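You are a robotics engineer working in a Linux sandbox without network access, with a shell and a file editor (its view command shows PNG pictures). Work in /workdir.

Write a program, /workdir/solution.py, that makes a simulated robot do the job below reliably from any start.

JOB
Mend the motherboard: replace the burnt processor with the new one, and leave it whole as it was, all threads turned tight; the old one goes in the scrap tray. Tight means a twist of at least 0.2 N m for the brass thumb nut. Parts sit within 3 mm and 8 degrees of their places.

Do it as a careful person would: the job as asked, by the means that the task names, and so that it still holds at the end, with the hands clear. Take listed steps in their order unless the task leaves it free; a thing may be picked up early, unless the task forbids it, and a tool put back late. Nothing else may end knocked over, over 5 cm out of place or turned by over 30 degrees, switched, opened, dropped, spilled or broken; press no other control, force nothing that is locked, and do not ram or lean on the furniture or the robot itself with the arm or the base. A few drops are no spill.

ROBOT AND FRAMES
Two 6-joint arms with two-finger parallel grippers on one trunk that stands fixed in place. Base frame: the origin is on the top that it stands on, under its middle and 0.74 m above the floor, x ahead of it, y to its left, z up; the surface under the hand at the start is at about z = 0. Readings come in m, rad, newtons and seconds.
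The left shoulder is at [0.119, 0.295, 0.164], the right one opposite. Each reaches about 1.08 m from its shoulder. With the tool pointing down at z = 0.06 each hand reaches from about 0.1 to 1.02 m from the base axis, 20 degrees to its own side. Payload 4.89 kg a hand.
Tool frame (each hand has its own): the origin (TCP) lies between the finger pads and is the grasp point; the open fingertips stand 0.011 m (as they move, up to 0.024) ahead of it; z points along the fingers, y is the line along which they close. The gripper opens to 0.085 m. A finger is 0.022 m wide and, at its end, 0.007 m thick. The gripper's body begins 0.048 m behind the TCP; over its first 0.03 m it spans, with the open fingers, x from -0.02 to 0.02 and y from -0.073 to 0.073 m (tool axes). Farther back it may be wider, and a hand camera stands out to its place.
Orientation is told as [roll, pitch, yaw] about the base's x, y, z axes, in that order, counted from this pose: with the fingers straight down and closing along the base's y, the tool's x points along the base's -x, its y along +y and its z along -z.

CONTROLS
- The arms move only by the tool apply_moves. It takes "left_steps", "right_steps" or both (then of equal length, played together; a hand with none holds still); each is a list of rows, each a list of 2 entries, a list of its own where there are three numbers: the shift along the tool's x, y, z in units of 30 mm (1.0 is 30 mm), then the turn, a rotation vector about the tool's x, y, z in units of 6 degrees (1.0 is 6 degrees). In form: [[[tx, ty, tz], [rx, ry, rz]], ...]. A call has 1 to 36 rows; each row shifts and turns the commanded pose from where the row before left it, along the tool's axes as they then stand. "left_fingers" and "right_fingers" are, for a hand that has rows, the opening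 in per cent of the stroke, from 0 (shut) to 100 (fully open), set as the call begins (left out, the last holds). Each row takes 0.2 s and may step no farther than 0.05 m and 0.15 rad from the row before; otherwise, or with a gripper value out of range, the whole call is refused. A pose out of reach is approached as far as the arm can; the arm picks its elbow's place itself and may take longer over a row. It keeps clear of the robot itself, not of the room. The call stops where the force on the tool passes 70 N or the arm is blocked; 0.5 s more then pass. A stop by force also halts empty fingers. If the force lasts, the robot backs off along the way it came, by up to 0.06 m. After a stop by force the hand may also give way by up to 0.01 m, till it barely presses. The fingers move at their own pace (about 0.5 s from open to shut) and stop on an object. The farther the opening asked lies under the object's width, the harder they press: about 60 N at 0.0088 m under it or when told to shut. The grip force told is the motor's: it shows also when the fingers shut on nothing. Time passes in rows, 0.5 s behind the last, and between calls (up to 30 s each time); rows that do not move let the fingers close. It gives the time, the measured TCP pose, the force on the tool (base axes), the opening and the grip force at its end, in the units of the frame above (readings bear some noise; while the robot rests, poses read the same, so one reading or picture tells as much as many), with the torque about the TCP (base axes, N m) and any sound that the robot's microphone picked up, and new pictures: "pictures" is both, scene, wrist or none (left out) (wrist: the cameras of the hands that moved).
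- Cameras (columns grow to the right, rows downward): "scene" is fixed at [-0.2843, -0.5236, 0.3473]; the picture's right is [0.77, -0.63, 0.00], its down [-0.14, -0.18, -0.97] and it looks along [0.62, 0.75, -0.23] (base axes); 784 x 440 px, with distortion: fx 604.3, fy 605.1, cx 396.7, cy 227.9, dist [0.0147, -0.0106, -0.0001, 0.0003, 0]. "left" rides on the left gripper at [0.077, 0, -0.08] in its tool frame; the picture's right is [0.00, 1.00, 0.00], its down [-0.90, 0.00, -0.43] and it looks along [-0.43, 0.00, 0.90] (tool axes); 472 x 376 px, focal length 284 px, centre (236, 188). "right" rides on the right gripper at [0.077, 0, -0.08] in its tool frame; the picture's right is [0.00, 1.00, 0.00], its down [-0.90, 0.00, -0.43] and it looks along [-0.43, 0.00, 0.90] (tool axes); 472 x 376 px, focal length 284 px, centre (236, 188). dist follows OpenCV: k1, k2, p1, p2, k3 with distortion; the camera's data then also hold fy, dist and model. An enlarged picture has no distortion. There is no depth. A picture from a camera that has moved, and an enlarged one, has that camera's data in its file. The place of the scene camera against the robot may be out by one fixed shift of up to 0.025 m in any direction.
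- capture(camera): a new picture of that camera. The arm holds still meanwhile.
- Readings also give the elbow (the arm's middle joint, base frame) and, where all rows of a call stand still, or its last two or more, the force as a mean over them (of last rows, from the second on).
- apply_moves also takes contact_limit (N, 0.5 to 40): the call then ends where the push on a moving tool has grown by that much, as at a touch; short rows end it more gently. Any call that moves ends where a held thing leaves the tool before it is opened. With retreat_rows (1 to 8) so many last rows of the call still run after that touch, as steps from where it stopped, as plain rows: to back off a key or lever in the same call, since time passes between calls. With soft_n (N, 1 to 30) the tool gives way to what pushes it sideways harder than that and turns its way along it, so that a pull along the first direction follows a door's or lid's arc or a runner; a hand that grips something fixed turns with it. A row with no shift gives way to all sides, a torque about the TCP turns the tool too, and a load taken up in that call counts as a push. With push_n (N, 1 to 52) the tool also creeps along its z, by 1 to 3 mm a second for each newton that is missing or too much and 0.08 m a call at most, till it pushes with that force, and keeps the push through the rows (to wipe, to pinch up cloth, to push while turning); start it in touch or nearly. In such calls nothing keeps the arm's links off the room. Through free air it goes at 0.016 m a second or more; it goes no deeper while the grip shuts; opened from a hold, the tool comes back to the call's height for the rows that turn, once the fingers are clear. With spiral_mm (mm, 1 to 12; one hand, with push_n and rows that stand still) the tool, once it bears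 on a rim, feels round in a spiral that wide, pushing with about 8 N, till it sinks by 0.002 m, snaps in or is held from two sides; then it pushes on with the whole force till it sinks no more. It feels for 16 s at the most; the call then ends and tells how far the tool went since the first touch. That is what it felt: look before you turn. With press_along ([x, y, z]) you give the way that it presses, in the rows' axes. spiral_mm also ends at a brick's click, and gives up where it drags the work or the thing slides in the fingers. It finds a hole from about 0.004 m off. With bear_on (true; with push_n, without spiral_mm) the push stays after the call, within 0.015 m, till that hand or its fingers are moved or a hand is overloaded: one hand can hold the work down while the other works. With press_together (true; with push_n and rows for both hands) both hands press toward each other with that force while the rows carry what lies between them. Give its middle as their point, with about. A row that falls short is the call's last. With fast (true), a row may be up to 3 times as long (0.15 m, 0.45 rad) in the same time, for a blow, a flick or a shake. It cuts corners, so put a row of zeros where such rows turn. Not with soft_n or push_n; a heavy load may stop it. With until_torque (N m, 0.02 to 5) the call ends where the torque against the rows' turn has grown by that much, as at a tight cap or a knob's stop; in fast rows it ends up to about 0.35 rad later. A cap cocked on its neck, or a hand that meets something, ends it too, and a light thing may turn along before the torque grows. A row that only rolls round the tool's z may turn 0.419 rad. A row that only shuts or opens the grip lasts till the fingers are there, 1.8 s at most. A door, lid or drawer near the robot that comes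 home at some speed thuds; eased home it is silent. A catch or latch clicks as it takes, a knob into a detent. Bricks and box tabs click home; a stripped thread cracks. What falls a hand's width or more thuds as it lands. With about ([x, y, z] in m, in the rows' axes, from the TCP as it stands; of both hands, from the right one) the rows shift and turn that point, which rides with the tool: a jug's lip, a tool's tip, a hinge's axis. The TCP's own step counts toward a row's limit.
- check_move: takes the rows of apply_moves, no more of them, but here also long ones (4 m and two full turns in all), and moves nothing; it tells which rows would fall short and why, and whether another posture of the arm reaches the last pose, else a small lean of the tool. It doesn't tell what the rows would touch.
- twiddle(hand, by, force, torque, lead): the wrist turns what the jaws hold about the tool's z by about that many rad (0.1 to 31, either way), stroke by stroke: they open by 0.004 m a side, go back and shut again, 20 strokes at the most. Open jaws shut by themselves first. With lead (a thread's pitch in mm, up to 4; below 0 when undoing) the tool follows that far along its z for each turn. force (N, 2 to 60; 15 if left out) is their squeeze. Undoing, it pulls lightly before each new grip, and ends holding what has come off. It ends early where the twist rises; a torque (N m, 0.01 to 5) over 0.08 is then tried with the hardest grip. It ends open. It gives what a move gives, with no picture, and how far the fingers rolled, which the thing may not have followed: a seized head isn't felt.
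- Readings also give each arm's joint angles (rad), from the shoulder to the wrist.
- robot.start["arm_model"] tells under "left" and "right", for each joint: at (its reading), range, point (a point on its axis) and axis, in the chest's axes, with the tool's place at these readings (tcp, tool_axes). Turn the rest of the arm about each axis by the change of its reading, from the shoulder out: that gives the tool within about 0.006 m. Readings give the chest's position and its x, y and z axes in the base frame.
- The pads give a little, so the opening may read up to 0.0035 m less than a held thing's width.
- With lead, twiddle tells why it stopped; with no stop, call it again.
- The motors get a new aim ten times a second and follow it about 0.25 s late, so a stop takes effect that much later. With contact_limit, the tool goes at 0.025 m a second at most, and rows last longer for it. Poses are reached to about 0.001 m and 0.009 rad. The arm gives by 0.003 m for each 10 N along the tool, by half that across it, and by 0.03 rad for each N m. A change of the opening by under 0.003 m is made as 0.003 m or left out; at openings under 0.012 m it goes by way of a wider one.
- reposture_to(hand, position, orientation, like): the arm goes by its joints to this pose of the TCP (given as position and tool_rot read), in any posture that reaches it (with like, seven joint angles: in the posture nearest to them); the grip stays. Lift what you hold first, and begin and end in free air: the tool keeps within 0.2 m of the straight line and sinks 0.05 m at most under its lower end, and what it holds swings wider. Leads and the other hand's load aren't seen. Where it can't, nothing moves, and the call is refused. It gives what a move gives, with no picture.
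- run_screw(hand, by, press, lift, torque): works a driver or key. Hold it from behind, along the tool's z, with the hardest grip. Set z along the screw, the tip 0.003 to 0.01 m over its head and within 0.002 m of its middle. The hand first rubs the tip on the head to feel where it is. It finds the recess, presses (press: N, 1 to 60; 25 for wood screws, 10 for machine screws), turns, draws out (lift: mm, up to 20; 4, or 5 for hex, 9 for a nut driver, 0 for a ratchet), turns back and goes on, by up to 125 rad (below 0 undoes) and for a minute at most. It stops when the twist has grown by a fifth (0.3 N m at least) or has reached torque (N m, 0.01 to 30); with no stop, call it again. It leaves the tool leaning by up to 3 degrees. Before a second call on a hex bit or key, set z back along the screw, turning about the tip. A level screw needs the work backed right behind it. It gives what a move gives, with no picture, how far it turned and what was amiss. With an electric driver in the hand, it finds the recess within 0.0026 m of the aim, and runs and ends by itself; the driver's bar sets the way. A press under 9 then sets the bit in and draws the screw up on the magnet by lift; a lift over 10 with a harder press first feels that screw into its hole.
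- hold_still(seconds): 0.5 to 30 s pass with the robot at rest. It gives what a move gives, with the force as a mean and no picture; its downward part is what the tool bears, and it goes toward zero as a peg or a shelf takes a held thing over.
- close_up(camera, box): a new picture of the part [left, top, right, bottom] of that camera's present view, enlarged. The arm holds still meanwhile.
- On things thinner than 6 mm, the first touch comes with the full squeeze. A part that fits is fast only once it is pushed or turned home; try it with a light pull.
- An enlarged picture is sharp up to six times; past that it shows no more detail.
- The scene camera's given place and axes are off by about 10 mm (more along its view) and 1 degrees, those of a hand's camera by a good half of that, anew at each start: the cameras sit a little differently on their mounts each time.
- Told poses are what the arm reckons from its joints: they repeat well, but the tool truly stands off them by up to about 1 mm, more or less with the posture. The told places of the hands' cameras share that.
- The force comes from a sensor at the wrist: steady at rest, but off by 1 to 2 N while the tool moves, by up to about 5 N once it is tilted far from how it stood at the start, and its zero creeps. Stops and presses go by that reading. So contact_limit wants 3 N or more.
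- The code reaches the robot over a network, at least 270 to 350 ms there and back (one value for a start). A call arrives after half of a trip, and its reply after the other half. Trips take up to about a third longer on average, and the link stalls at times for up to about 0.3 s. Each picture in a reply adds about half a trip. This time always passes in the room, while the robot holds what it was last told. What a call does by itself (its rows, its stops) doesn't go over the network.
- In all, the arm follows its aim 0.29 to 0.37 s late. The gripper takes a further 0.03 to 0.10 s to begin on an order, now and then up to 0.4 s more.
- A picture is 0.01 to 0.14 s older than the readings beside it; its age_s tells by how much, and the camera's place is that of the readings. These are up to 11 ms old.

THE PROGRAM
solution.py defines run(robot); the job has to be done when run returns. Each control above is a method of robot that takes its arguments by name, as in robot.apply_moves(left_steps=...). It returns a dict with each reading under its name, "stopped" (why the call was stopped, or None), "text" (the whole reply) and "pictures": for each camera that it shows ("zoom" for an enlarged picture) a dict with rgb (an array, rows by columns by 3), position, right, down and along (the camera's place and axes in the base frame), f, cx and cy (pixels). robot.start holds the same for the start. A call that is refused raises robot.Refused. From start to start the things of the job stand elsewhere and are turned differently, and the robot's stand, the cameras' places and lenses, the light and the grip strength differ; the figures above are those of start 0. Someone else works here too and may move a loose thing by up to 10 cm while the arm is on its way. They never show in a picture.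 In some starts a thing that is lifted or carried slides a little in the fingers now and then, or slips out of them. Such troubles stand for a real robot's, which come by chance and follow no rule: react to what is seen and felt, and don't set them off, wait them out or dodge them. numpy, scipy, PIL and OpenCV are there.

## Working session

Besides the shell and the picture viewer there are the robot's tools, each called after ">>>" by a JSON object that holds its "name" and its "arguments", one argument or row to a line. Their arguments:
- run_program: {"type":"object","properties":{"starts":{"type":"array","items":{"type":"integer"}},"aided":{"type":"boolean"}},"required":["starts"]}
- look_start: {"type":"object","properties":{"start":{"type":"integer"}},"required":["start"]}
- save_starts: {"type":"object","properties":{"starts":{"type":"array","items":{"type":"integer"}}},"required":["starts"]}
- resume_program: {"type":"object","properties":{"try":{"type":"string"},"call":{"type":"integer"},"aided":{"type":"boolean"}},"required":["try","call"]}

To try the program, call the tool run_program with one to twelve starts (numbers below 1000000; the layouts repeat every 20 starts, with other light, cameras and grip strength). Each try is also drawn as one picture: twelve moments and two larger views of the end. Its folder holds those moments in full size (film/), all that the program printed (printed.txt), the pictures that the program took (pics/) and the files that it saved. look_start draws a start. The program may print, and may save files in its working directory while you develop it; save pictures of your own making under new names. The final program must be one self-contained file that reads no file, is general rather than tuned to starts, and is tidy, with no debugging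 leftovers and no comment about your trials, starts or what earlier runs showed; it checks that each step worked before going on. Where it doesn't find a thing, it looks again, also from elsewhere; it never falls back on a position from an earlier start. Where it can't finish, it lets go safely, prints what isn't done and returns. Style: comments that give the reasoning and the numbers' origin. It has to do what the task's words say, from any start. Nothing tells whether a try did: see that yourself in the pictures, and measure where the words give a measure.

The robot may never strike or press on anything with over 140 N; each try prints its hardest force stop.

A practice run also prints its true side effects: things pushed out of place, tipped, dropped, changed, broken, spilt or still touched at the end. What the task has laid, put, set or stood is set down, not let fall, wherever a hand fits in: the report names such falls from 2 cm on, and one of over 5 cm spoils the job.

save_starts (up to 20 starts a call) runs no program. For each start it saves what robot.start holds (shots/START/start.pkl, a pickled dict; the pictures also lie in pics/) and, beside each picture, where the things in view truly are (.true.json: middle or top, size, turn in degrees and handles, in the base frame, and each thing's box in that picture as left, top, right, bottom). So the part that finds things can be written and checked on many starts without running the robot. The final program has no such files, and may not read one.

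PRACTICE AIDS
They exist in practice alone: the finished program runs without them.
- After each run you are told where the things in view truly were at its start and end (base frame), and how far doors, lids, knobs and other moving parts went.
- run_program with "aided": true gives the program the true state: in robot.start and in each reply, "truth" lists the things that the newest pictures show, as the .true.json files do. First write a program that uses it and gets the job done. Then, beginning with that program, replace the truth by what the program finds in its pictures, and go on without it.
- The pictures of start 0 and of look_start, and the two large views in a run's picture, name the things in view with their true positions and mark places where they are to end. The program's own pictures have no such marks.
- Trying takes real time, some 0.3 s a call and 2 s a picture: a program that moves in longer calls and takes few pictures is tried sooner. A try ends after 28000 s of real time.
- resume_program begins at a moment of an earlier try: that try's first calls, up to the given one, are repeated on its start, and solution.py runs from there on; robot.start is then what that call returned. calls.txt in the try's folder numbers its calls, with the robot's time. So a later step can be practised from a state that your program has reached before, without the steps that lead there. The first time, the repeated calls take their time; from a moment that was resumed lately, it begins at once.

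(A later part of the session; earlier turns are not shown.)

```bash
cd /workdir && sed -n 1,470p src/e_job.py
```

```text
# ---------------------------------------------------------------------------- the job

class Thing:
    """Something on the bench, and where it is believed to be."""

    def __init__(self, name, shape, period, body=None):
        self.name, self.shape, self.body = name, shape, body or shape
        self.period = period        # the turn after which it looks the same; 0 if it is round
        self.frame = None
        self.doubtful = False       # it may lie anywhere, and any way up

    def middle(self):
        return apply(self.frame, self.shape.middle)

    def is_upright(self):
        return tilt_of(self.frame) < 4 * DEG


class Part(Thing):
    """A thing that is carried. For its seat it is gripped across its x."""

    def __init__(self, name, shape, period, width, tips, opening, seat_y, seat_z, entry):
        super().__init__(name, shape, period)
        self.width = width * MM
        self.tips = tips * MM           # height of the fingertips over its foot
        self.opening = opening * MM     # of the fingers going down round it
        self.in_board = shift(0, seat_y * MM, seat_z * MM)
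        self.entry = entry * MM         # this far over its seat it is clear of studs or guides
        self.seat = None
        self.grip = None                # its pose in the tool's frame
        self.gripped_shape = None
        self.height_error = 0.0         # of the camera's measure, where the part is known to sit

    def is_seated(self, frame):
        return np.linalg.norm((frame - self.seat)[:3, 3]) < 9 * MM


LEANS = np.arange(-40, 71, 10) * DEG        # beyond them the camera or the wrist meets the bench
Grasp = namedtuple('Grasp', 'tool width opening')

PITCH = 1 * MM              # of the studs' thread
THREAD = 6.2 * MM           # a nut comes free this far over its seat
SNUG = 0.6 * MM             # the nuts wait this far over their seats till both are on
TIGHT = 0.3                 # N m; the job asks for 0.2, and the sensor is good to 0.03
LIGHT_GRIP, HARD_GRIP = 5 * MM, 10 * MM     # asked under the width: about 35 N and 60 N
CARRY_HEIGHT, CARRY_STEP = 12 * MM, 18 * MM     # low and at 0.09 m/s: what slips does not tumble
ROOM = 0.13                 # the camera stands out 0.1 m from the TCP
INNER_REACH = 0.26          # an upright tool gets no nearer than 0.24 m to the arm's axis
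SURVEY = ((0.42, -0.52), (0.3, -0.22), (0.28, 0.0))
FURTHER_SURVEY = ((0.3, 0.15), (0.5, -0.2), (0.2, -0.1), (0.35, -0.7))


def is_new(tool, tried):
    """Whether a tool pose differs from all those tried, by 8 degrees or 12 mm."""
    return all(np.abs(tool - other)[:3, :3].max() > 0.14 or np.abs(tool - other)[:3, 3].max() > 12 * MM
               for other in tried)


class Job:
    def __init__(self, robot):
        self.robot = robot
        self.hand, self.idle_hand = Hand(robot, 'right'), Hand(robot, 'left')
        self.eye = Eye(robot, self.hand)
        self.bench = Bench()
        half, full = np.pi, 2 * np.pi
        self.board = Thing('board', board_shape(), full, BOARD_BODY)
        self.tray = Thing('scrap tray', tray_shape(), half, TRAY_BODY)
        self.pad = Thing('pad', pad_shape(), half / 2, PAD_BODY)
        # name, shape, period, width, fingertip height, opening, seat y and z, entry height
        self.fan = Part('fan', fan_shape(), half, 55, 1.5, 72, 0, 68, 13)
        self.nuts = [Part(f'{name} thumb nut', nut_shape(), 0, 25.6, 2.5, 38, y, 65, 29)
                     for name, y in (('first', -STUD_Y), ('second', STUD_Y))]
        self.bar = Part('clamp bar', bar_shape(), half, 14, 3.2, 30, 0, 55, 39)
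        self.sink = Part('heat sink', sink_shape(), half, 50, 12, 66, 0, 31.4, 10)
        self.old = Part('burnt processor', processor_shape('brown', 'olive'), full, 40, -3, 52, 0, 26, 8)
        self.new = Part('new processor', processor_shape('grey', 'green'), full, 40, -3, 52, 0, 26, 8)
        self.parts = [self.fan, *self.nuts, self.bar, self.sink, self.old, self.new]

    def steps(self):
        """The job as (what it achieves, function, arguments)."""
        cooler = [self.fan, *self.nuts, self.bar, self.sink]
        steps = [('the board, tray and new processor found', self.survey)]
        steps += [(f'the {part.name} taken off', self.take_off, part) for part in cooler]
        steps += [('the burnt processor laid in the scrap tray', self.scrap)]
        steps += [(f'the {part.name} put on', self.put_on, part)
                  for part in (self.new, self.sink, self.bar)]
        steps += [(f'the {nut.name} screwed on', self.screw_on, nut) for nut in self.nuts]
        steps += [('the thumb nuts turned tight', self.tighten)]
        steps += [('the fan pushed on', self.put_on, self.fan)]
        steps += [('the scrap tray checked', self.check_scrap)]
        return steps

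    # ------------------------------------------------------------------------ finding things

    def survey(self):
        """Map the bench from over the leaflet's top, then calibrate the camera on the board."""
        self.idle_hand.rise(0.42)
        self.idle_hand.move(upright(0.45, 0.3, 0.7, 0))    # higher than the working wrist gets
        self.hand.rise(0.4)
        views, things = [], (self.board, self.tray, self.pad)
        for k, place in enumerate(SURVEY + FURTHER_SURVEY):
            self.hand.move(upright(*place, 0.4, 90 * DEG), gap=OPEN)
            views.append(self.eye.wide())
            if k + 1 >= len(SURVEY):
                self.learn_bench_colour(views)
                if all([self.spot(thing, views) for thing in things]):
                    break
        else:
            missing = [thing.name for thing in things if thing.frame is None]
            raise Trouble('cannot see the ' + ' or the '.join(missing))
        views += self.calibrate()
        for view in views:
            view.camera = view.told @ self.eye.mount_error
            self.bench.add(view)
        for thing in (self.tray, self.pad):         # once more, with the camera's true place
            thing.frame = find(views[:k + 1], thing.shape, thing.frame, (0.024, 0.024, 0),
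                               (0, 0, 5 * DEG), 4 * MM, RESTING, count=1).frame
        self.bench.finish(things)
        for part in self.parts:
            part.seat = part.frame = self.board.frame @ part.in_board
        self.new.frame = self.pad.frame @ shift(z=16 * MM)      # on the pad's pedestal

    def learn_bench_colour(self, views):
        """The bench is what most of the survey pictures show."""
        if self.eye.bench_chroma is None:
            samples = np.concatenate([chroma(view.rgb[:250:4, ::4]).reshape(-1, 2) for view in views])
            mode = np.median(samples, axis=0)
            for _ in range(5):
                mode = samples[np.linalg.norm(samples - mode, axis=1) < 0.12].mean(0)
            self.eye.bench_chroma = mode
            for view in views:
                view.bench_chroma = mode

    def glimpses(self, thing, view, count, way_up=np.eye(4), height=0):
        """The fits anywhere in a wide view that have the thing's colours."""
        eye, shape = view.camera[:3, 3], thing.shape
        middle = eye + view.camera[:3, 2] * (height - eye[2]) / view.camera[2, 2]
        reach = 0.7 * eye[2]
        swing = thing.period / 2 if abs(way_up[2, 2]) > 0.5 else np.pi
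        fits = find_all([view], shape, lying(shape, way_up, middle), (reach, reach, 0), (0, 0, swing),
                        max(shape.radius / 12, 4 * MM), RESTING, count=count)
        return [fit for fit in fits if fit.colour > 0.45]

    def spot(self, thing, views):
        """Find a large thing in the survey views."""
        if thing.frame is None:
            fits = [fit for view in views for fit in self.glimpses(thing, view, 2) if fit.met > 0.4]
            if fits:
                thing.frame = max(fits, key=merit).frame
        return thing.frame is not None

    def calibrate(self):
        """Find the board and the error of the camera's told place together. Views from four
        sides separate the two, shifted views fix the yaw, near and leaning ones the rest."""
        shape, rough = self.board.shape, self.board.frame
        self.hand.move(upright(rough[0, 3], rough[1, 3], 0.4, 90 * DEG))
        views, sightings = [], []
        for yaw, aside, height, lean in ((90, 0, 0.25, 0), (180, 0.05, 0.19, 0), (180, -0.05, 0.19, 0),
                                         (90, 0, 0.2, 25), (90, 0, 0.125, 0), (0, 0.05, 0.19, 0),
                                         (0, -0.05, 0.19, 0), (-90, 0, 0.2, 0), (-90, 0, 0.125, 0)):
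            goal = rough @ upright(0, aside, height, yaw * DEG) @ turn(y=lean * DEG)
            if not self.hand.can_reach(goal):
                continue
            self.hand.move(goal)
            view = self.eye.wide()
            views.append(view)
            fit = find([view], shape, rough, (0.03, 0.03, 0.021), (0, 0, 4 * DEG), 3 * MM, LOOSE, count=2)
            if fit.met > 0.55:
                seen, pixels, _ = view.outline(shape, fit.frame)
                sightings.append((view, shape.points[seen][::3], pixels[::3]))
        if len(sightings) < 4:
            raise Trouble('cannot make out the board')
        # The mount is good to about 8 mm and 0.6 degrees; the board lies on the bench, at z = 0.
        spread = np.array([8 * MM] * 3 + [0.6 * DEG] * 3 + [0.03, 0.03, 5 * DEG])

        def unknowns(x):
            x = x * spread
            return twist(x[:6]), shift(*rough[:2, 3] + x[6:8]) @ turn(z=yaw_of(rough) + x[8])

        def misfit(x):
            error, frame = unknowns(x)
            return np.concatenate([x] + [
                (view.project(apply(inv(view.told @ error) @ frame, points)) - pixels).ravel() / 1.5
                for view, points, pixels in sightings])

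        solution = optimize.least_squares(misfit, np.zeros(9), loss='soft_l1')
        self.eye.mount_error, self.board.frame = unknowns(solution.x)
        return views

    def see(self, thing, guess):
        """Whether an upright thing lies about there, seen from where the hand is. Notes its pose."""
        view = self.eye.close(thing.shape, guess, 15 * MM)
        fit = find([view], thing.shape, guess, (0.02, 0.02, 0), (0, 0, thing.period / 2),
                   thing.shape.radius / 16 + 0.5 * MM, RESTING)
        if fit.met < 0.55 or fit.colour < 0.3:
            return False
        thing.frame = fit.frame
        return True

    def sight(self, thing, guess):
        """The same from close above it; for a part, from straight over its grasp."""
        grasp = self.usual_grasp(thing, guess) if isinstance(thing, Part) else None
        hover = self.raised(grasp.tool) if grasp else next(self.hovers(guess[:3, 3], 0.15), None)
        return hover is not None and self.travel(hover, OPEN) and self.see(thing, guess)

    def views_round(self, place, radius, count):
        """Close views of a place from different sides."""
        views, corners = [], place + lattice(*[[-radius, radius]] * 3)
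        for hover in self.hovers(place, place[2] + 0.11):
            if self.travel(hover, OPEN):
                views.append(self.eye.enlarged(corners))
            if len(views) == count:
                break
        return views

    def inspect(self, thing, place, proof):
        """Whether the thing lies about there in any pose, with that share of its edges showing."""
        views = self.views_round(place, thing.shape.radius + 0.02, 3)
        if len(views) < 2:
            return False
        frame, colour, met = find_anyhow(views, thing.shape, thing.period, place)
        if met < proof or colour < 0.35 or self.is_another(thing, apply(frame, thing.shape.middle)):
            return False
        if not thing.period:    # a round thing's x is free: take the level one
            frame = frame @ turn(z=np.arctan2(-frame[2, 0], frame[2, 1]))
        thing.frame, thing.doubtful = frame, False
        if thing.is_upright() and frame[2, 3] < 2 * MM:
            thing.frame = shift(*frame[:2, 3]) @ turn(z=yaw_of(frame))      # flat on the bench
        return True

    def is_another(self, thing, middle):
        """Whether that is the middle of another part, or of the socket, which looks like a processor."""
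        others = [part.middle() for part in self.parts if part is not thing and not part.doubtful]
        socket = apply(self.board.frame, [0, 0, 21 * MM])
        return np.linalg.norm(np.array([socket, *others]) - middle, axis=1).min() < 6 * MM

    def suspects(self, thing, view):
        """Places in a wide view where the thing may lie, on the bench or on something, the likeliest first."""
        fits = [fit for way_up, height in product(thing.shape.ways_up, (0, 0.025))
                for fit in self.glimpses(thing, view, 4, way_up, height)]
        places = []
        for frame, _, _ in sorted(fits, key=merit, reverse=True):
            middle = apply(frame, thing.shape.middle)
            known = [part.middle() for part in self.parts if part is not thing and part.shape.skin.shape == thing.shape.skin.shape]
            if (self.bench.room(middle) > -0.02         # the leaflet has pictures of the parts
                    and all(np.linalg.norm((middle - other)[:2]) > 0.018 for other in known + places)):
                places.append(np.r_[middle[:2], apply(frame, thing.shape.skin)[:, 2].min()])
        return places[:3]

    def locate(self, thing):
        """Make sure of a thing's pose, searching farther and farther if it is not as it was."""
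        if not thing.doubtful and thing.is_upright() and self.sight(thing, thing.frame):
            return
        print(f'Looking for the {thing.name}.')
        last = np.r_[thing.middle()[:2], np.clip(thing.frame[2, 3], 0, 0.03)]
        thing.doubtful = True
        for yaw, proof in ((90, 0.55), (0, 0.42)):
            tried = []
            for lookout in self.lookouts(last, yaw * DEG):
                if not (self.hand.can_reach(lookout) and self.travel(lookout, OPEN)):
                    continue
                for place in self.suspects(thing, self.eye.wide()) + [last]:
                    if all(np.linalg.norm((place - other)[:2]) > 0.018 for other in tried):
                        tried.append(place)
                        if self.inspect(thing, place, proof):
                            return
        raise Trouble(f'cannot find the {thing.name}')

    def lookouts(self, near, yaw):
        """Poses for wide views of the bench, the nearest first."""
        places = lattice(np.arange(0.1, 0.7, 0.05), np.arange(-0.8, 0.5, 0.05))
        usable = (self.bench.room(places) > ROOM - 0.02) & self.within_reach(places)
        chosen = []
        for place in sorted(places[usable], key=lambda place: np.linalg.norm(place - near[:2])):
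            if all(np.linalg.norm(place - other) > 0.14 for other in chosen):
                chosen.append(place)
        return [upright(*place, 0.25, yaw) for place in chosen]

    def hovers(self, place, height):
        """Poses with the camera on different sides of a place."""
        outward = place[:2] - self.hand.base
        over = self.hand.base + outward * max(1, (INNER_REACH + 0.01) / np.linalg.norm(outward))
        for yaw in (90, -30, 180, -90, 30, 135):
            hover = upright(*over, height, yaw * DEG)
            hover[2, 3] = max(height, self.safe_heights([hover], OPEN)[0])
            if self.bench.intrusion(apply(hover, hand_skin(OPEN))) > 0:
                hover[2, 3] = OVER_LEAFLET + 0.02
            if self.hand.can_reach(hover):
                yield hover

    # ------------------------------------------------------------------------ getting about

    def within_reach(self, places):
        reach = np.linalg.norm(places[..., :2] - self.hand.base, axis=-1)
        return (reach > INNER_REACH + 0.02) & (reach < 0.75)

    def relief(self, margin, without=None):
        return Relief([thing for thing in (self.board, self.tray, self.pad, *self.parts)
                       if thing not in (without, self.hand.load)], margin)

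    def skin(self, gap=None):
        """Points on the outside of the hand and its load, in the tool's frame."""
        part = self.hand.load
        if part:
            return np.r_[hand_skin(self.hand.gap), apply(part.grip, part.shape.skin)]
        return np.r_[hand_skin(self.hand.gap), hand_skin(gap or self.hand.gap)]

    def safe_heights(self, tools, gap=None):
        """The lowest TCP heights at which the hand may move sideways through these poses."""
        if self.hand.load:
            relief, clear = self.relief(12 * MM), CARRY_HEIGHT
        else:
            relief, clear = self.relief(26 * MM), 35 * MM
        skin = self.skin(gap)
        return np.array([tool[2, 3] - relief.clearance(apply(tool, skin)) + clear for tool in tools])

    def bend(self, a, b, inner_reach):
        """Where the best way between two places bends. Each centimetre too near to a tall thing or
        to the arm's own axis makes a way count three times longer. A load goes round things
        rather than over them."""
        bends = np.r_[[(a + b) / 2], self.bench.cells[::7, :2]]
        relief, cost = self.relief(30 * MM), 0
        for end in (a, b):
            leg = end + np.linspace(0, 1, 16)[:, None, None] * (bends - end)
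            cramp = (np.maximum(ROOM - self.bench.room(leg), 0)
                     + np.maximum(inner_reach - np.linalg.norm(leg - self.hand.base, axis=2), 0))
            toll = 1 + 300 * cramp + (60 * relief.under(leg) if self.hand.load else 0)
            cost += toll.mean(0) * np.linalg.norm(bends - end, axis=1)
        return bends[cost.argmin()]

    def ways(self, goal, gap):
        """Paths to a pose, round tall things and over low ones, the best first. They differ in
        their bend and in where the tool turns; the last ones go over everything."""
        hand, skin = self.hand, self.skin(gap)
        step = CARRY_STEP if hand.load else ROW_SHIFT
        start, end = hand.tool[:3, 3], goal[:3, 3]
        axes_at, angle = hand.turning(goal)
        if distance(hand.tool, goal) < 4 * MM and angle < 4 * DEG:      # all but straight up or down
            yield hand.line(goal, step)
        allowed = max(self.bench.intrusion(apply(tool, skin)) for tool in (hand.tool, goal)) + Bench.CELL
        bends = [self.bend(start[:2], end[:2], reach) for reach in (INNER_REACH, INNER_REACH + 0.1)]
        for lift, bend in product((0, OVER_LEAFLET), (*bends, self.board.frame[:2, 3])):
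            corners = np.repeat([start, [*bend, start[2]], [*end[:2], start[2]]], 2, axis=0)
            first, second = (np.linalg.norm(bend - place[:2]) + 1e-6 for place in (start, end))
            even = first / (first + second)
            for shares in ((0, 0, even, even, 1, 1), (0, 0, 0, 1, 1, 1), (0, 1, 1, 1, 1, 1), (0, 0, 0, 0, 0, 1)):
                way = hand.stations(corners, shares, angle, step)
                heights = self.safe_heights([pose(axes_at(share), place) for *place, share in way], gap) + lift
                heights[[0, -1]] = np.maximum(heights[[0, -1]], [start[2], end[2]])
                # Climb and sink at a slope of 1.5; in a turn the camera goes round at 0.1 m.
                gone = np.cumsum(np.linalg.norm(np.diff(way, axis=0, prepend=way[:1]) * [1, 1, 0, 0.1 * angle], axis=1))
                way[:, 2] = (heights - 1.5 * np.abs(gone - gone[:, None])).max(1)
                way = np.r_[way[:1], way, [[*end, 1]]]
                path = hand.through(way[:, :3], way[:, 3], goal, min(1.5 * step, ROW_SHIFT + 2 * MM))
                if max(self.bench.intrusion(apply(tool, skin)) for tool in path) <= allowed:
                    yield path

    def travel(self, goal, gap=None):
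        """Go to a pose; an empty hand takes that opening on the way. True if it got there."""
        gap = None if self.hand.load else gap
        path = next(filter(self.hand.can_follow, self.ways(goal, gap)), None)
        return path is not None and self.hand.follow(path, gap)

    def raised(self, tool):
        """The pose over this one from which its surroundings are in good view."""
        return shift(z=0.07) @ tool

    # ------------------------------------------------------------------------ holding things

    def usual_grasp(self, part, frame, failed=()):
        """The grasp of an upright part that suits its seat, or None if there is no way to it.
        Close to the arm's own base the tool has to lean; that is about the closing line,
        so the pads stay flat."""
        relief, skin = self.relief(2 * MM, part), np.r_[hand_skin(part.opening), hand_skin(part.width)]
        if part.period:
            yaws = (90, -90)
        else:
            frame, yaws = shift(*frame[:3, 3]), (90, 0, 180, -90, 45, 135, -45, -135)
        for lean, yaw in product((0, -15, 15, -24, 24), yaws):
            tool = (frame @ upright(0, 0, part.tips, yaw * DEG) @ turn(y=lean * DEG)
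                    @ shift(z=-tip_lead(part.width)))
            if not part.is_seated(frame):
                points = apply(tool, skin)
                lack = max(0.7 * MM - relief.clearance(points), 0)
                if lack > 4.5 * MM - min(part.tips, 0) or not self.bench.is_free(points):
                    continue
                tool = shift(z=lack) @ tool
            if is_new(tool, failed) and self.hand.can_reach(self.raised(tool), tool):
                return Grasp(tool, part.width, part.opening)
        return None

    def close_on(self, width, squeeze=HARD_GRIP):
        """Shut the fingers. True if they stop at that width."""
        self.hand.set_gap(max(width - squeeze, 0))
        return -3.2 * MM < self.hand.gap - width < 2 * MM

    def note_grip(self, part):
        """Measure a part that has just been gripped the usual way and still rests. The fingers
        have drawn it to their middle and squared it up."""
        hand = self.hand
        level = turn(z=yaw_of(hand.tool @ DOWN))
        guess = shift(*part.frame[:3, 3]) @ level @ turn(z=-90 * DEG)
        if part.period and abs(wrap(yaw_of(guess) - yaw_of(part.frame))) > 90 * DEG:
            guess = guess @ turn(z=np.pi)
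        guess = shift(*-hand.tool[:3, 1] * (inv(hand.tool) @ guess)[1, 3] * [1, 1, 0]) @ guess
        view = self.eye.close(part.shape, guess, 8 * MM)
        fit = find([view], part.shape, guess, (4 * MM, 0, 0), (0, 0, 0), 0.7 * MM, GRIPPED, level[:3, :3])
        if fit.met < 0.45:
            return False
        part.grip = inv(hand.tool) @ fit.frame
        part.gripped_shape = as_seen(view, part.shape, fit.frame)
        hand.load = part
        return True

    def reach_for(self, grasp):
        """Come down round a part, in the plane of the pads, and shut the fingers on it."""
        hand, across = self.hand, grasp.tool[:3, 1]
        back = shift(*0.025 * (Z - across[2] * across)) @ grasp.tool
        if not self.travel(shift(z=0.01) @ back, grasp.opening):
            return False
        hand.move(back)
        hand.move(grasp.tool, step=5 * MM, contact_limit=5)
        if hand.tool[2, 3] - grasp.tool[2, 3] < 2 * MM and self.close_on(grasp.width):
            return True
        hand.release(grasp.opening)
        hand.move(shift(z=0.01) @ back, step=CARRY_STEP)
        return False

    def pick(self, part):
        """Find a part, stand it upright if it is not, grip it and lift it a little."""
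        hand, failed = self.hand, []
        for _ in range(10):
            self.locate(part)
            grasp = self.usual_grasp(part, part.frame, failed) if part.is_upright() else None
            if grasp is None:
                self.set_right(part, failed)
                continue
            if self.reach_for(grasp):
                if self.note_grip(part):
                    # Slowly: the fan's sleeves let go with a jerk, at up to 40 N.
                    lift = part.entry + 8 * MM if part.is_seated(part.frame) else CARRY_HEIGHT
                    hand.rise(hand.tool[2, 3] + lift, step=5 * MM)
                    return
                self.let_go(grasp.opening)
            failed.append(grasp.tool)
            part.doubtful = True
        raise Trouble(f'cannot grip the {part.name}')

    def check_grip(self, part):
        """Look at the held part, which may have slid or swung between the pads.
        Gives its pose, or None if it cannot be made out."""
        tool = self.hand.tool
        expected, axes, shape = tool @ part.grip, tool[:3, :3], part.gripped_shape
        view = self.eye.close(shape, expected, 12 * MM)
        fit = refine([view], shape, expected, axes, HELD)
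        slid = find([view], shape, expected, (15 * MM, 0, 15 * MM), (0, 42 * DEG, 0), 1.5 * MM, SLID,
                    axes, count=6)
        if merit(slid) > merit(fit) + 0.04:
            fit = slid
        if fit.met < 0.5:
            return None
        part.grip = inv(tool) @ fit.frame
        return fit.frame

    def tool_for(self, part, frame):
        """The tool pose that puts the held part at frame."""
        return frame @ inv(part.grip)

    def lower(self, goal):
        """Go down to a pose, or till the load bears. The arm gives 0.3 mm a newton and stops
```

```bash
cd /workdir && sed -n 471,930p src/e_job.py
```

```text
        0.3 s late, so 2 mm rows overshoot by under 10 N."""
        self.hand.move(shift(z=-1.5 * MM) @ goal, step=2 * MM, contact_limit=5)

    def let_go(self, opening):
        hand = self.hand
        hand.release(opening)
        hand.move(shift(z=0.025) @ hand.tool, step=0.01)

    def set_down(self, part, frame):
        """Carry the held part to a level place and stand it there. False if there is no way."""
        hand, goal = self.hand, self.tool_for(part, frame)
        if not self.travel(shift(z=CARRY_HEIGHT + 6 * MM) @ goal):
            return False
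        self.lower(goal)
        part.frame = shift(*(hand.tool - goal)[:2, 3]) @ frame
        # If it bears early, it has slid or something lies there.
        part.doubtful = hand.tool[2, 3] - goal[2, 3] > 4 * MM - min(part.tips, 0)
        self.let_go(min(hand.gap + 12 * MM, OPEN))
        return True

    def put_away(self, part, rest=np.eye(4)):
        """Stand the held part on the bench."""
        for _ in range(5):
            frame = self.free_place(part, rest)
            done = self.set_down(part, frame)
            if not done or part.doubtful:
                self.bench.bare &= np.linalg.norm(self.bench.cells[:, :2] - frame[:2, 3], axis=1) > 0.04
            if done:
                return
        raise Trouble(f'no way to put the {part.name} down')

    def free_place(self, part, rest=np.eye(4)):
        """A pose on the bare bench for the held part, as near as there is room for it and the
        hand. rest is its pose on the bench's origin."""
        def radius(thing):
            return max(thing.shape.radius, thing.opening / 2 + 0.02)

        hand, cells = self.hand, self.bench.cells
        taken = np.any([self.bench.under(thing.shape, thing.frame, 0.015)
                        for thing in (self.board, self.tray, self.pad)], axis=0)
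        usable = self.bench.distance_from(taken) > radius(part)
        for other in self.parts:
            if other is not part:
                usable &= (np.linalg.norm(cells[:, :2] - other.middle()[:2], axis=1)
                           > radius(part) + radius(other) + 0.01)
        usable &= self.bench.bare & (self.bench.clearance > ROOM) & self.within_reach(cells)
        away = np.linalg.norm(cells[:, :2] - hand.tool[:2, 3], axis=1)
        relief, skin = self.relief(12 * MM), hand_skin(OPEN)
        unturned = yaw_of(hand.tool @ DOWN) - yaw_of(self.tool_for(part, rest) @ DOWN)
        while usable.any():
            place = cells[np.argmin(np.where(usable, away, np.inf))]
            for yaw in (0, 45, -45, 90, -90, 135, -135, 180):
                frame = shift(*place) @ turn(z=unturned + yaw * DEG) @ rest
                tool = self.tool_for(part, frame)
                points = apply(tool, skin)
                heights = relief.under(points)
                if (((heights == 0) | (points[:, 2] > heights + 10 * MM)).all()
                        and self.bench.intrusion(points) < -0.01
                        and hand.can_reach(self.raised(tool), tool)):
                    return frame
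            usable &= np.linalg.norm(cells - place, axis=1) > 0.03
        raise Trouble(f'no room to put the {part.name} down')

    def persist(self, part, attempt):
        """Repeat an attempt with a part till it has worked; a dropped part is picked up again."""
        for _ in range(8):
            try:
                if attempt():
                    return
            except Dropped:
                print(f'The {part.name} has slipped out of the fingers.')
                part.frame, part.doubtful = self.hand.tool @ part.grip, True
                self.hand.rise(self.hand.tool[2, 3] + 0.05)
        raise Trouble(f'the {part.name} does not get to its place')

    # ------------------------------------------------------------------------ things lying askew

    def odd_grasps(self, part):
        """Every grasp of the part as it lies that is clear of its surroundings, with its drawbacks."""
        relief, outside = self.relief(2 * MM, part), apply(part.frame, part.shape.skin)
        for middle, line, width in part.shape.pinches:
            middle, line = apply(part.frame, middle), part.frame[:3, :3] @ line
            if abs(line[2]) > 0.6:
                continue
            opening = min(width + 12 * MM, OPEN)
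            skin, fingers = np.r_[hand_skin(opening), hand_skin(width)], finger_solids(opening)
            down = line[2] * line - Z
            down /= np.linalg.norm(down)
            for across, lean, aside in product((line, -line), LEANS, span(9 * MM, 4.5 * MM)):
                base = pose(np.array([np.cross(across, down), across, down]).T, middle) @ turn(y=lean)
                for depth in np.array([10, 7, 4, 2, 0]) * MM:      # of the fingertips past the middle
                    tool = base @ shift(aside, 0, depth - tip_lead(width))
                    points, held = apply(tool, skin), apply(inv(tool), outside)
                    # The part must keep off the palm and lie nowhere in the open fingers' way down.
                    if (relief.clearance(points) > 0.8 * MM and self.bench.is_free(points)
                            and ((held[:, 2] > -42 * MM) | (held[:, 0] < -45 * MM)).all()
                            and not blocked(held, down @ tool[:3, :3], fingers).any()):
                        yield (Grasp(tool, width, opening),
                               abs(lean) + 2 * abs(line[2]) + 30 * abs(aside) - 80 * depth)

    def rests(self, part, grasp):
        """The ways to stand a part so gripped on the bench, turned about the closing line:
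        (how far from upright that leaves it, the tool's lean, its pose on the bench's origin)."""
        grip, skin = inv(grasp.tool) @ part.frame, hand_skin(grasp.width)
        for down, rank in part.shape.downs:
            x, y, z = grip[:3, :3] @ down
            if abs(y) > 0.1:
                continue
            wanted = np.arctan2(-x, z)
            lean = np.clip(wanted, LEANS[0], LEANS[-1])
            if abs(wanted - lean) > (part.shape.tipping if rank == 0 else 0):
                continue
            tool = DOWN @ turn(y=lean)
            tool = shift(z=-apply(tool @ grip, part.shape.skin)[:, 2].min()) @ tool
            if apply(tool, skin)[:, 2].min() > 1.5 * MM:
                rest = tool @ grip
                yield rank + 0.5 * (wanted != lean), lean, shift(*-apply(rest, part.shape.middle)[:2]) @ rest

    def set_right(self, part, failed):
        """Move a part that lies askew or hemmed in to a free place, as upright as one grasp
        allows. The tool can lean by little more than a right angle in all, so a part that is
        upside down is stood on its side first."""
        hand, tried = self.hand, list(failed)
        plans = [(10 * rank + cost + 0.5 * abs(lean), grasp, rest) for grasp, cost in self.odd_grasps(part)
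                 for rank, lean, rest in self.rests(part, grasp)]
        for _, grasp, rest in sorted(plans, key=lambda plan: plan[0]):
            if is_new(grasp.tool, tried):
                if hand.can_reach(self.raised(grasp.tool), grasp.tool):
                    break
                tried.append(grasp.tool)
        else:
            return self.drag_out(part)
        if self.reach_for(grasp):
            part.grip, hand.load = inv(grasp.tool) @ part.frame, part
            hand.rise(hand.tool[2, 3] + CARRY_HEIGHT, step=5 * MM)
            self.put_away(part, rest)
        else:
            failed.append(grasp.tool)
        part.doubtful = True

    def drag_out(self, part):
        """Draw a part that the fingers cannot get round towards open ground, with the shut
        fingertips on its top."""
        hand, relief = self.hand, self.relief(14 * MM, part)
        outside, (x, y, z) = apply(part.frame, part.shape.skin), part.middle()

        def crowding(pull):
            return (relief.under(outside + pull).mean() + 0.1 * np.linalg.norm(pull)
                    + 0.3 * max(ROOM - self.bench.room(part.middle() + pull), 0))

        pull = min((np.r_[pull, 0] for reach in (0.015, 0.03) for pull in circle(reach, count=16)), key=crowding)
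        top = outside[:, 2].max()
        for lean, yaw in product((0, -20, 20), (90, 0, 180, -90)):
            tool = upright(x, y, top, yaw * DEG) @ turn(y=lean * DEG) @ shift(z=-tip_lead(0))
            if (self.bench.is_free(apply(tool, hand_skin(0))) and hand.can_reach(self.raised(tool), tool)
                    and self.travel(shift(z=0.012) @ tool, gap=0)):
                break
        else:
            raise Trouble(f'cannot reach the {part.name}')
        self.lower(shift(z=z - top) @ tool)
        hand.move(shift(*pull) @ hand.tool, step=3 * MM, push_n=3)
        hand.rise(hand.tool[2, 3] + 0.04)
        part.frame, part.doubtful = shift(*pull) @ part.frame, True

    # ------------------------------------------------------------------------ taking apart

    def take_off(self, part):
        def attempt():
            if part.doubtful:
                self.locate(part)
            if part in self.nuts and part.is_seated(part.frame):
                self.unscrew(part)
            else:
                self.pick(part)
            self.put_away(part)
            self.locate(part)
            return part.is_upright() and part.frame[2, 3] < 2 * MM

        self.persist(part, attempt)

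    def over_nut(self, nut, height):
        """The tool, turned as it is now, at the grip of a nut that is so high over its seat."""
        x, y, z = nut.seat[:3, 3]
        return upright(x, y, z + height + nut.tips + tip_lead(nut.width), yaw_of(self.hand.tool @ DOWN))

    def reach_round(self, nut, height):
        """Bring the open fingers down round a nut on its stud."""
        hand = self.hand
        x, y = nut.seat[:2, 3]
        if not (self.travel(upright(x, y, 0.14, 90 * DEG), nut.opening)
                and hand.move(self.over_nut(nut, height + 0.02))
                and hand.move(self.over_nut(nut, height), step=5 * MM, contact_limit=5)):
            raise Trouble(f'something is in the way of the {nut.name}')

    def turn_wrist(self, nut, height, wrist):
        """Let go of a nut and turn the wrist to that angle."""
        hand = self.hand
        if hand.asked != nut.opening:
            hand.release(nut.opening)
        hand.roll(wrist - hand.wrist)
        if np.linalg.norm((hand.tool - self.over_nut(nut, height))[:3, 3]) > 0.8 * MM:
            hand.move(self.over_nut(nut, height))

    def regrip(self, nut, height, wrist, squeeze):
        """Grip a nut anew with the wrist at that angle. Gives the force reading of the free hand."""
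        self.turn_wrist(nut, height, wrist)
        free = self.hand.force[2]
        if not self.close_on(nut.width, squeeze):
            raise Trouble(f'the {nut.name} is not on its stud')
        return free

    def nut_height(self, nut, guess):
        """How high a nut on its stud is over its seat, or None if it cannot be made out."""
        frame = shift(z=guess) @ nut.seat
        view = self.eye.close(nut.shape, frame, 6 * MM)
        spread = np.array([0.15 * MM, 0.15 * MM, 5 * MM, 0.3 * DEG, 0.3 * DEG, 0.1 * DEG])
        fit = find([view], nut.shape, frame, (0, 0, 8 * MM), (0, 0, 0), 0.5 * MM, spread)
        return fit.frame[2, 3] - nut.seat[2, 3] - nut.height_error if fit.met > 0.4 else None

    def unscrew(self, nut):
        """Turn a nut up in strokes of the wrist's whole range till it can be lifted off."""
        hand, stroke = self.hand, 2 * WRIST_RANGE
        climb = stroke / (2 * np.pi) * PITCH
        height = nut.frame[2, 3] - nut.seat[2, 3]
        self.reach_round(nut, height)
        if height == 0:
            self.turn_wrist(nut, 0, WRIST_RANGE)
            nut.height_error = np.clip(self.nut_height(nut, 0) or 0, -1.2 * MM, 1.2 * MM)
        for k in range(14):
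            free = self.regrip(nut, height, WRIST_RANGE, LIGHT_GRIP if k else HARD_GRIP)
            hand.roll(-stroke, -climb)
            height = min(height + climb, THREAD + 0.5 * MM)
            if height < THREAD - 0.5 * MM:
                continue
            # A nut that the thread still holds pulls back with about 7 N when raised by 3 mm.
            hand.play([[[0, 0, -0.1], [0, 0, 0]], STILL, STILL])
            if hand.force[2] > free - 3.5:
                break
            hand.move(self.over_nut(nut, height))
        else:
            raise Trouble(f'the {nut.name} does not come off')
        hand.move(self.over_nut(nut, height))
        self.regrip(nut, THREAD, hand.wrist_at(upright(*hand.tool[:3, 3], 90 * DEG)), HARD_GRIP)
        nut.frame = shift(z=THREAD) @ nut.seat
        if not self.note_grip(nut):
            raise Trouble(f'cannot make out the {nut.name}')
        hand.move(self.over_nut(nut, nut.entry + 5 * MM), step=5 * MM)

    def places_in_tray(self):
        """Poses for the burnt processor in the tray, the middle first. Off the middle the fingers
        (41 mm to either side at the rim's height) still clear the walls, 62 and 52 mm out."""
        for lean, (along_grip, across), quarter in product(
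                (0, 12, -12, 20, -20), [(0, 0), *product((-1, 1), repeat=2)], range(4)):
            inner = (62, 52) if quarter % 2 == 0 else (52, 62)
            yield (self.tray.frame @ turn(z=quarter * np.pi / 2)
                   @ shift(along_grip * (inner[0] - 44) * MM, across * (inner[1] - 28) * MM,
                           (4 + 20 * np.sin(abs(lean) * DEG)) * MM) @ turn(x=lean * DEG))

    def over_tray(self):
        """Carry the burnt processor over the tray, which may be moved meanwhile. Gives its place,
        or None if there is no way with this grasp."""
        hand, tray = self.hand, self.tray
        for _ in range(4):
            for frame in self.places_in_tray():
                tool = self.tool_for(self.old, frame)
                if (abs(hand.wrist_at(tool) - hand.wrist) < 2.4 and hand.can_reach(self.raised(tool), tool)
                        and self.travel(shift(z=26 * MM + CARRY_HEIGHT) @ tool)):       # over the rim
                    break
            else:
                return None
            before = tray.frame
            if not self.see(tray, before):
                self.locate(tray)
            elif distance(before, tray.frame) < 4 * MM:
                return frame
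        return None

    def is_scrapped(self):
        self.locate(self.tray)
        self.locate(self.old)
        x, y, z = apply(inv(self.tray.frame), self.old.middle())
        return abs(x) < 50 * MM and abs(y) < 40 * MM and z < 15 * MM

    def scrap(self):
        old = self.old

        def attempt():
            self.locate(self.tray)
            self.pick(old)
            frame = self.over_tray()
            if frame is None or not self.set_down(old, frame):
                self.put_away(old)
                return False
            old.frame = shift(*old.frame[:2, 3], 4 * MM) @ turn(z=yaw_of(old.frame))     # on its floor
            return self.is_scrapped()

        self.persist(old, attempt)

    def check_scrap(self):
        if not self.is_scrapped():
            self.scrap()

    # ------------------------------------------------------------------------ putting together

    def offer(self, part, target):
        """Bring the held part into its guides or onto its studs. True once it is down at target."""
        hand = self.hand
        clear = part.entry - (target[2, 3] - part.seat[2, 3]) + 2 * MM
        rim = 9 * MM if part is self.fan else 1.2 * MM      # the fan's sleeves grip on the last part
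        if not self.travel(shift(z=clear + 8 * MM) @ self.tool_for(part, target)):
            return False
        for _ in range(3):
            now = self.check_grip(part)
            if now is None or tilt_of(now) > 7 * DEG:       # it has swung: better gripped anew
                return False
            goal = self.tool_for(part, target)
            hand.move(shift(z=clear) @ goal, step=5 * MM, contact_limit=8)
            hand.settle(shift(z=clear) @ goal)
            self.lower(goal)
            now = self.check_grip(part)
            if now is not None and now[2, 3] - target[2, 3] > rim:
                hand.play([STILL] * 2, push_n=6, spiral_mm=4)       # it bears on a rim: feel round
                now = self.check_grip(part)
            if part is self.fan and now is not None and distance(now, target) < 2.5 * MM:
                now = self.push_home(part)
            # One camera tells a part that has slid to about 3 mm along its line of sight.
            if now is not None and np.linalg.norm((now - target)[:3, 3]) < 3.5 * MM:
                return True
            hand.rise(goal[2, 3] + clear + 8 * MM, step=5 * MM)
        return False

    def push_home(self, part):
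        """A push fit takes up to 45 N."""
        for force in (25, 40, 52):
            self.hand.play([STILL] * 8, push_n=force)
            now = self.check_grip(part)
            if now is not None and now[2, 3] - part.seat[2, 3] < 0.8 * MM:
                break
        return now

    def misfit(self, part):
        """How far any corner of a part is over or under its seat, seen from two sides."""
        shape = part.shape
        views = self.views_round(apply(part.seat, shape.middle), shape.radius, 2)
        fit = find(views, shape, part.seat, [2 * MM] * 3, [3 * DEG] * 3, 1 * MM, LOOSE, count=2)
        if fit.met < 0.45 or distance(fit.frame, part.seat) > 2.5 * MM:
            part.doubtful = True
            return np.inf
        part.frame = fit.frame
        return np.abs(apply(fit.frame, shape.corners()) - apply(part.seat, shape.corners()))[:, 2].max()

    def put_on(self, part):
        # The lowest rim is 2 mm high. What measures the same when seated anew is the camera's error.
        tolerances = chain([1.5 * MM, 2 * MM], repeat(2.8 * MM))

        def attempt():
            self.pick(part)
            # A nut slides down the stud as far as the thread's start.
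            target = shift(z=THREAD * (part in self.nuts)) @ part.seat
            if not self.offer(part, target):
                self.put_away(part)
                return False
            part.frame = target
            if part in self.nuts:
                self.hand.release(part.opening)
                return True
            self.let_go(part.opening)
            return self.misfit(part) < next(tolerances)

        self.persist(part, attempt)

    def screw_on(self, nut):
        """Run a nut down to just over the bar. The bar rocks on the heat sink's edge, so a nut
        that goes lower than its seat lifts the other end six times as much."""
        hand, height = self.hand, THREAD
        self.put_on(nut)
        for _ in range(16):
            if height < SNUG + 0.1 * MM:
                break
            stroke = min(2 * WRIST_RANGE, (height - SNUG) / PITCH * 2 * np.pi)
            drop = stroke / (2 * np.pi) * PITCH
            # Every stroke ends at the wrist angle from which the seated nut was measured.
            self.regrip(nut, height, WRIST_RANGE - stroke, LIGHT_GRIP)
            hand.play([[[0, 0, 1 * MM / 0.03], [0, 0, 0]]])         # 3 N, so that the thread catches
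            if hand.roll(stroke, drop, until_torque=0.15):
                height -= drop
            elif height > THREAD - 2 * MM:      # it has caught askew: back, and once more
                hand.roll(-WRIST_RANGE - hand.wrist, -PITCH)
            else:
                break
            self.turn_wrist(nut, height, WRIST_RANGE)
            seen = self.nut_height(nut, height)
            if seen is not None:    # good to 0.3 mm; the turns tell more once the thread has caught
                height += (seen - height) * (0.4 if abs(seen - height) < 0.6 * MM else 1)
        else:
            raise Trouble(f'the {nut.name} does not run down its thread')
        nut.frame = shift(z=height) @ nut.seat
        hand.release(nut.opening)
        hand.rise(0.14)

    def twist_tight(self, nut):
        """Turn a nut till it takes the torque. Gives its height over the seat."""
        hand, height = self.hand, nut.frame[2, 3] - nut.seat[2, 3]
        self.reach_round(nut, height)
        hand.settle(self.over_nut(nut, height))
        for _ in range(4):
            hand.read(self.robot.twiddle(hand=hand.side, by=2 * np.pi, force=30, torque=TIGHT,
                                         lead=PITCH / MM))
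            if 'torque asked for' in hand.reply['text']:
                break
        else:
            raise Trouble(f'the {nut.name} does not come tight')
        hand.release(nut.opening)
        self.turn_wrist(nut, 0, WRIST_RANGE)
        height = self.nut_height(nut, 0) or 0
        nut.frame = shift(z=height) @ nut.seat
        hand.rise(0.14)
        return height

    def tighten(self):
        """Each nut loads the other through the bar, so the one tightened first is gone over again.
        A nut that ends high would keep the fan from going home: then the other is backed off."""
        first, second = self.nuts
        for _ in range(3):
            if self.twist_tight(second) < 1.5 * MM:
                self.twist_tight(first)
                self.twist_tight(second)
                return
            self.reach_round(first, 0)
            self.regrip(first, 0, WRIST_RANGE, HARD_GRIP)
            self.hand.roll(-np.pi, -PITCH / 2)
            self.hand.release(first.opening)
        raise Trouble('the clamp bar does not come down level')

    def withdraw(self):
        """Put down what is held and take the hand away."""
        hand = self.hand
        try:
            if hand.load:
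                self.put_away(hand.load)
        except (Trouble, Dropped):
            pass
        if not hand.load:
            hand.rise(0.2)
            hand.rise(0.32, gap=OPEN)


def run(robot):
    job = Job(robot)
    steps = job.steps()
    try:
        while steps:
            _, function, *arguments = steps[0]
            function(*arguments)
            steps.pop(0)
        print('The motherboard is mended.')
    except (Trouble, robot.Refused) as reason:
        print(f'Stopped: {reason}. Not done: ' + '; '.join(step[0] for step in steps) + '.')
    job.withdraw()
```

```bash
cd /workdir && cat dev/hook.py && cat dev/build.sh && cat dev/mock.py && ls dev runs
```

```text
# ======== development hook
import time as _time, traceback as _tb, builtins as _b
np.set_printoptions(precision=2, suppress=True, linewidth=200)
_log = open('log.txt', 'w'); _J = {}
def _say(*a):
    _log.write('%6.1f ' % _J.get('clock', 0) + ' '.join(map(str, a)) + '\n'); _log.flush()
def print(*a): _say('PRINT', *a); _b.print(int(_J.get('clock', 0)), *[str(x)[:110] for x in a])
def _six(T): return '%s%s' % (np.round(T[:3, 3] * 1e3, 1), np.round(rotation_vector(T) / DEG, 1))
class _Robot:
    def __init__(s, r): s.r = r; s.start = r.start; s.Refused = r.Refused; s.n = 0
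    def __getattr__(s, name):
        def call(**kw):
            rep = getattr(s.r, name)(**kw); s.n += 1
            if name == 'check_move':
                if 'every row' not in rep['text']: _say('   check:', rep['text'][:130].replace('\n', ' '))
                return rep
            _J['clock'] = rep.get('clock', _J.get('clock', 0))
            if rep.get('pictures'): _J['truth'] = rep.get('truth'); _J['pic'] = s.n
            if 'right_position' not in rep:
                _say('   #%d' % s.n, name, kw.get('box', ''), '')
                return rep
            extra = [l for l in rep['text'].split('\n') if not l.startswith(('clock', 'left_', 'right_', 'chest', 'head pan')) and 'joints allow' not in l]
            opts = {k: (round(v, 1) if isinstance(v, float) else v) for k, v in kw.items() if 'steps' not in k and k not in ('camera', 'hand')}
            _say('   #%d' % s.n, name[:5], len(kw.get('right_steps', [])) or '', opts or '', np.array(rep['right_position']) * 1e3, np.round(np.degrees(rep['right_tool_rot']), 1), 'F', rep['right_wrist_force'], 'Mz', rep['right_moment'][2], 'gap %.1f' % (rep['right_finger_gap'] * 1e3), rep['right_grasp_force'], '>> ' + ' / '.join(extra)[:400] if extra else '')
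            return rep
        return call
def _truth(name):
    key = {'burnt processor': 'burnt', 'new processor': 'new', 'scrap tray': 'tray'}.get(name, name.split()[-1])
    return ' '.join('%s y%s t%s' % (np.round(np.array(t['centre']) * 1e3).astype(int), t['yaw'], t.get('tilt')) for t in (_J.get('truth') or []) if key in t['name'] and 'centre' in t)
_find = find
def find(views, shape, guess, *a, **k):
    t = _time.process_time(); fit = _find(views, shape, guess, *a, **k)
    _say('      find pic', _J.get('pic'), _six(fit.frame), 'col %.2f met %.2f t %.1f' % (fit.colour, fit.met, _time.process_time() - t))
    return fit
_anyhow = find_anyhow
def find_anyhow(views, shape, *a):
    global find
    loud, find = find, _find; t = _time.process_time()
    fit = _anyhow(views, shape, *a); find = loud
    _J['any'] = 'pic %s mid %s tilt %.0f col %.2f met %.2f t %.0f' % (_J.get('pic'), np.round(apply(fit.frame, shape.middle) * 1e3, 1), tilt_of(fit.frame) / DEG, fit.colour, fit.met, _time.process_time() - t)
    return fit
def _wrap(name):
    f = getattr(Job, name)
    def g(self, *a, **k):
        th = a[0] if a and isinstance(a[0], Thing) else None
        if name not in ('check_grip', 'note_grip', 'see', 'nut_height', 'suspects', 'misfit', 'travel', 'inspect'): _say(name.upper(), th.name if th else '')
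        before = getattr(th, 'grip', None)
        r = f(self, *a, **k)
        if name == 'see': _say('  SIGHT', th.name, r, _six(th.frame), 'T', _truth(th.name))
        if name == 'note_grip' and r: _say('  GRIP', th.name, _six(self.hand.tool @ th.grip), 'in tool', np.round(th.grip[:3, 3] * 1e3, 1), 'T', _truth(th.name))
        if name == 'check_grip': _say('  HELD', th.name, None if r is None else 'change ' + _six(inv(before) @ th.grip) + ' middle ' + _six(r @ shift(*th.shape.middle)), 'T', _truth(th.name))
        if name == 'nut_height': _say('  NUT', r and round(r * 1e3, 2), 'T', _truth(th.name))
        if name == 'inspect': _say('  INSPECT', th.name, r, 'at', np.round(a[1] * 1e3), _J.get('any'), 'T', _truth(th.name))
        if name == 'suspects': _say('  SUSPECTS pic', _J.get('pic'), [np.round(p * 1e3).astype(int).tolist() for p in r], 'T', _truth(th.name))
        if name == 'misfit': _say('  MISFIT', th.name, round(r * 1e3, 2), _six(inv(th.seat) @ th.frame), 'T', _truth(th.name))
        if name == 'travel' and not r: _say('  PRINT no way to', _six(a[0] @ DOWN))
        if name == 'free_place': _say('  PLACE', _six(r))
        if name == 'calibrate': _say('  CAL', _six(self.eye.mount_error), _six(self.board.frame)); np.savez('cal.npz', e=self.eye.mount_error, b=self.board.frame, c=self.eye.bench_chroma)
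        if name == 'survey': cv2.imwrite('map.png', np.dstack([self.bench.bare.reshape(self.bench.form) * 255, np.clip(self.bench.clearance.reshape(self.bench.form) * 1000, 0, 255), (self.bench.clearance.reshape(self.bench.form) == 0) * 255]).astype(np.uint8))
        return r
    setattr(Job, name, g)
for _n in _WRAPPED if '_WRAPPED' in dir() else 'survey calibrate see locate pick note_grip check_grip set_down free_place take_off unscrew scrap offer push_home put_on nut_height set_right drag_out inspect suspects misfit travel screw_on twist_tight tighten withdraw'.split():
    if hasattr(Job, _n): _wrap(_n)
import pickle as _pk, os as _os
def _start_number(robot):
    for k in range(20):
        if np.allclose(_pk.load(open('/workdir/shots/%d/start.pkl' % k, 'rb'))['right_position'], robot.start['right_position'], atol=1e-3): return k
_run = run
def run(robot):
    try:
        _say(_os.getcwd(), _start_number(robot)); _J['start'] = _start_number(robot)
        (_dev if '_dev' in globals() else _run)(_Robot(robot))
    except Exception: _say(_tb.format_exc()); _b.print(_tb.format_exc()[-600:])
#!/bin/bash
# build.sh [final | extra dev file]
cd /workdir; cat src/[a-z]_*.py > solution.py; [ "$1" = final ] || cat dev/hook.py $1 >> solution.py; python3 -c "import ast;ast.parse(open('solution.py').read())" && wc -l solution.py; python3 -m pyflakes solution.py 2>/dev/null | head
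# a dry run against a fake robot, to catch typos: true poses are taken as believed
import sys,pickle,os; os.chdir('/tmp'); src=open('/workdir/solution.py').read(); exec(src)
st=pickle.load(open('/workdir/shots/4/start.pkl','rb'))
class R:
    Refused=KeyError
    def __init__(s):
        s.start=st; s.rep=dict(st); s.T={k:pose(Rotation.from_euler('xyz',st[k+'_tool_rot']).as_matrix(),st[k+'_position'])@DOWN for k in ('left','right')}; s.t=0
    def apply_moves(s,**k):
        for side in ('left','right'):
            rows=k.get(side+'_steps',[]); assert len(rows)<=36
            for a,b in rows:
                a,b=np.array(a)*.03,np.array(b)*6*DEG; assert np.linalg.norm(a)<=.05 and (np.linalg.norm(b)<=.15 or not any(b[:2])),(a,b)
                y0=yaw_of(s.T[side]@DOWN); s.T[side]=s.T[side]@twist(np.r_[a,b]); s.t+=.2
            s.t+=.9*bool(rows)
            s.rep[side+'_position']=s.T[side][:3,3]; s.rep[side+'_tool_rot']=Rotation.from_matrix((s.T[side]@DOWN)[:3,:3]).as_euler('xyz')
            x,y=apply(s.T[side],[0,0,-.25])[:2]-[.06,-.42]
            if side=='right': s.rep['right_joint angles']=[0]*6+[wrap(np.arctan2(y,x)-.28-yaw_of(s.T[side]@DOWN))]
            if side+'_fingers' in k: s.rep[side+'_finger_gap']=k[side+'_fingers']*.00085+getattr(s,'squeeze',0); s.squeeze=0
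        return dict(s.rep,stopped=None,text='',clock=s.t)
    def twiddle(s,**k): return dict(s.rep,stopped=None,text='torque asked for',clock=s.t)
    def check_move(s,**k): return dict(text='every row is in reach')
    def capture(s,**k): return dict(pictures={'right':st['pictures']['right']},text='')
    def close_up(s,**k): return dict(pictures={'zoom':st['pictures']['right']},text='')
r=R()
def find(views,shape,guess,*a,**k): return Fit(guess,1,1)
def refine(views,shape,guess,*a,**k): return Fit(guess,1,1)
def as_seen(v,s,f): return s
def survey(self):
    self.board.frame=shift(.165,.05); self.tray.frame=shift(.25,-.22)@turn(z=np.pi/2); self.pad.frame=shift(.063,-.121)@turn(z=.15); self.eye.bench_chroma=np.zeros(2)
    c=self.bench.cells; self.bench.bare=(c[:,0]>-.06)&(c[:,0]<.68)&(np.abs(c[:,1]-.05)<.7)&~((c[:,0]>.36)&(np.abs(c[:,1]-.13)<.21))&(np.linalg.norm(c[:,:2]-[.06,-.42],axis=1)>.09)&(np.linalg.norm(c[:,:2],axis=1)>.05)
    self.bench.finish((self.board,self.tray,self.pad))
    for p in self.parts: p.seat=p.frame=self.board.frame@p.in_board
    self.new.frame=self.pad.frame@shift(z=.016)
Job.survey=survey
_c=Job.close_on
def close_on(self,w,sq=HARD_GRIP): r.squeeze=min(sq,w); return _c(self,w,sq)
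Job.close_on=close_on
_J['truth']=[dict(name='fan nut bar sink new burnt',centre=[0,0,0],yaw=0)]
class _Robot(_Robot):
    def __getattr__(s,n):
        f=super().__getattr__(n)
        def g(**k):
            t=_J['truth']; x=f(**k); _J['truth']=t; return x
        return g
_start_number=lambda r:int(sys.argv[1])
run(r); print('done',r.t)
dev:
an.py
base.py
build.sh
bundle0.py
cal0.pkl
cal1.pkl
cal2.pkl
e1.py
e10.py
e2.py
e3.py
e4.py
e5.py
e6.py
e7.py
e8.py
e9.py
ed.py
fitboard.py
flip.py
hook.py
lg.sh
lib.py
mock.py
mont.py
raw.sh
rect.py
room.py
show.py
show.sh
t1.py
t2.py
t3.py
t4.py
t5.py
t6.py
t7.py
t8.py
t9.py
vis0.py

runs:
002_start1
003_start2
004_start4
005_start4
006_start4
007_start4
008_start4
009_start4
010_start4
011_start17
012_start0
012_start10
012_start12
012_start16
012_start17
012_start2
012_start4
012_start5
012_start7
012_start9
013_start4
014_start4
015_start0
015_start1
015_start2
015_start3
015_start5
015_start6
015_start7
015_start8
016_start0
016_start10
016_start2
016_start3
016_start4
016_start5
016_start6
016_start9
```

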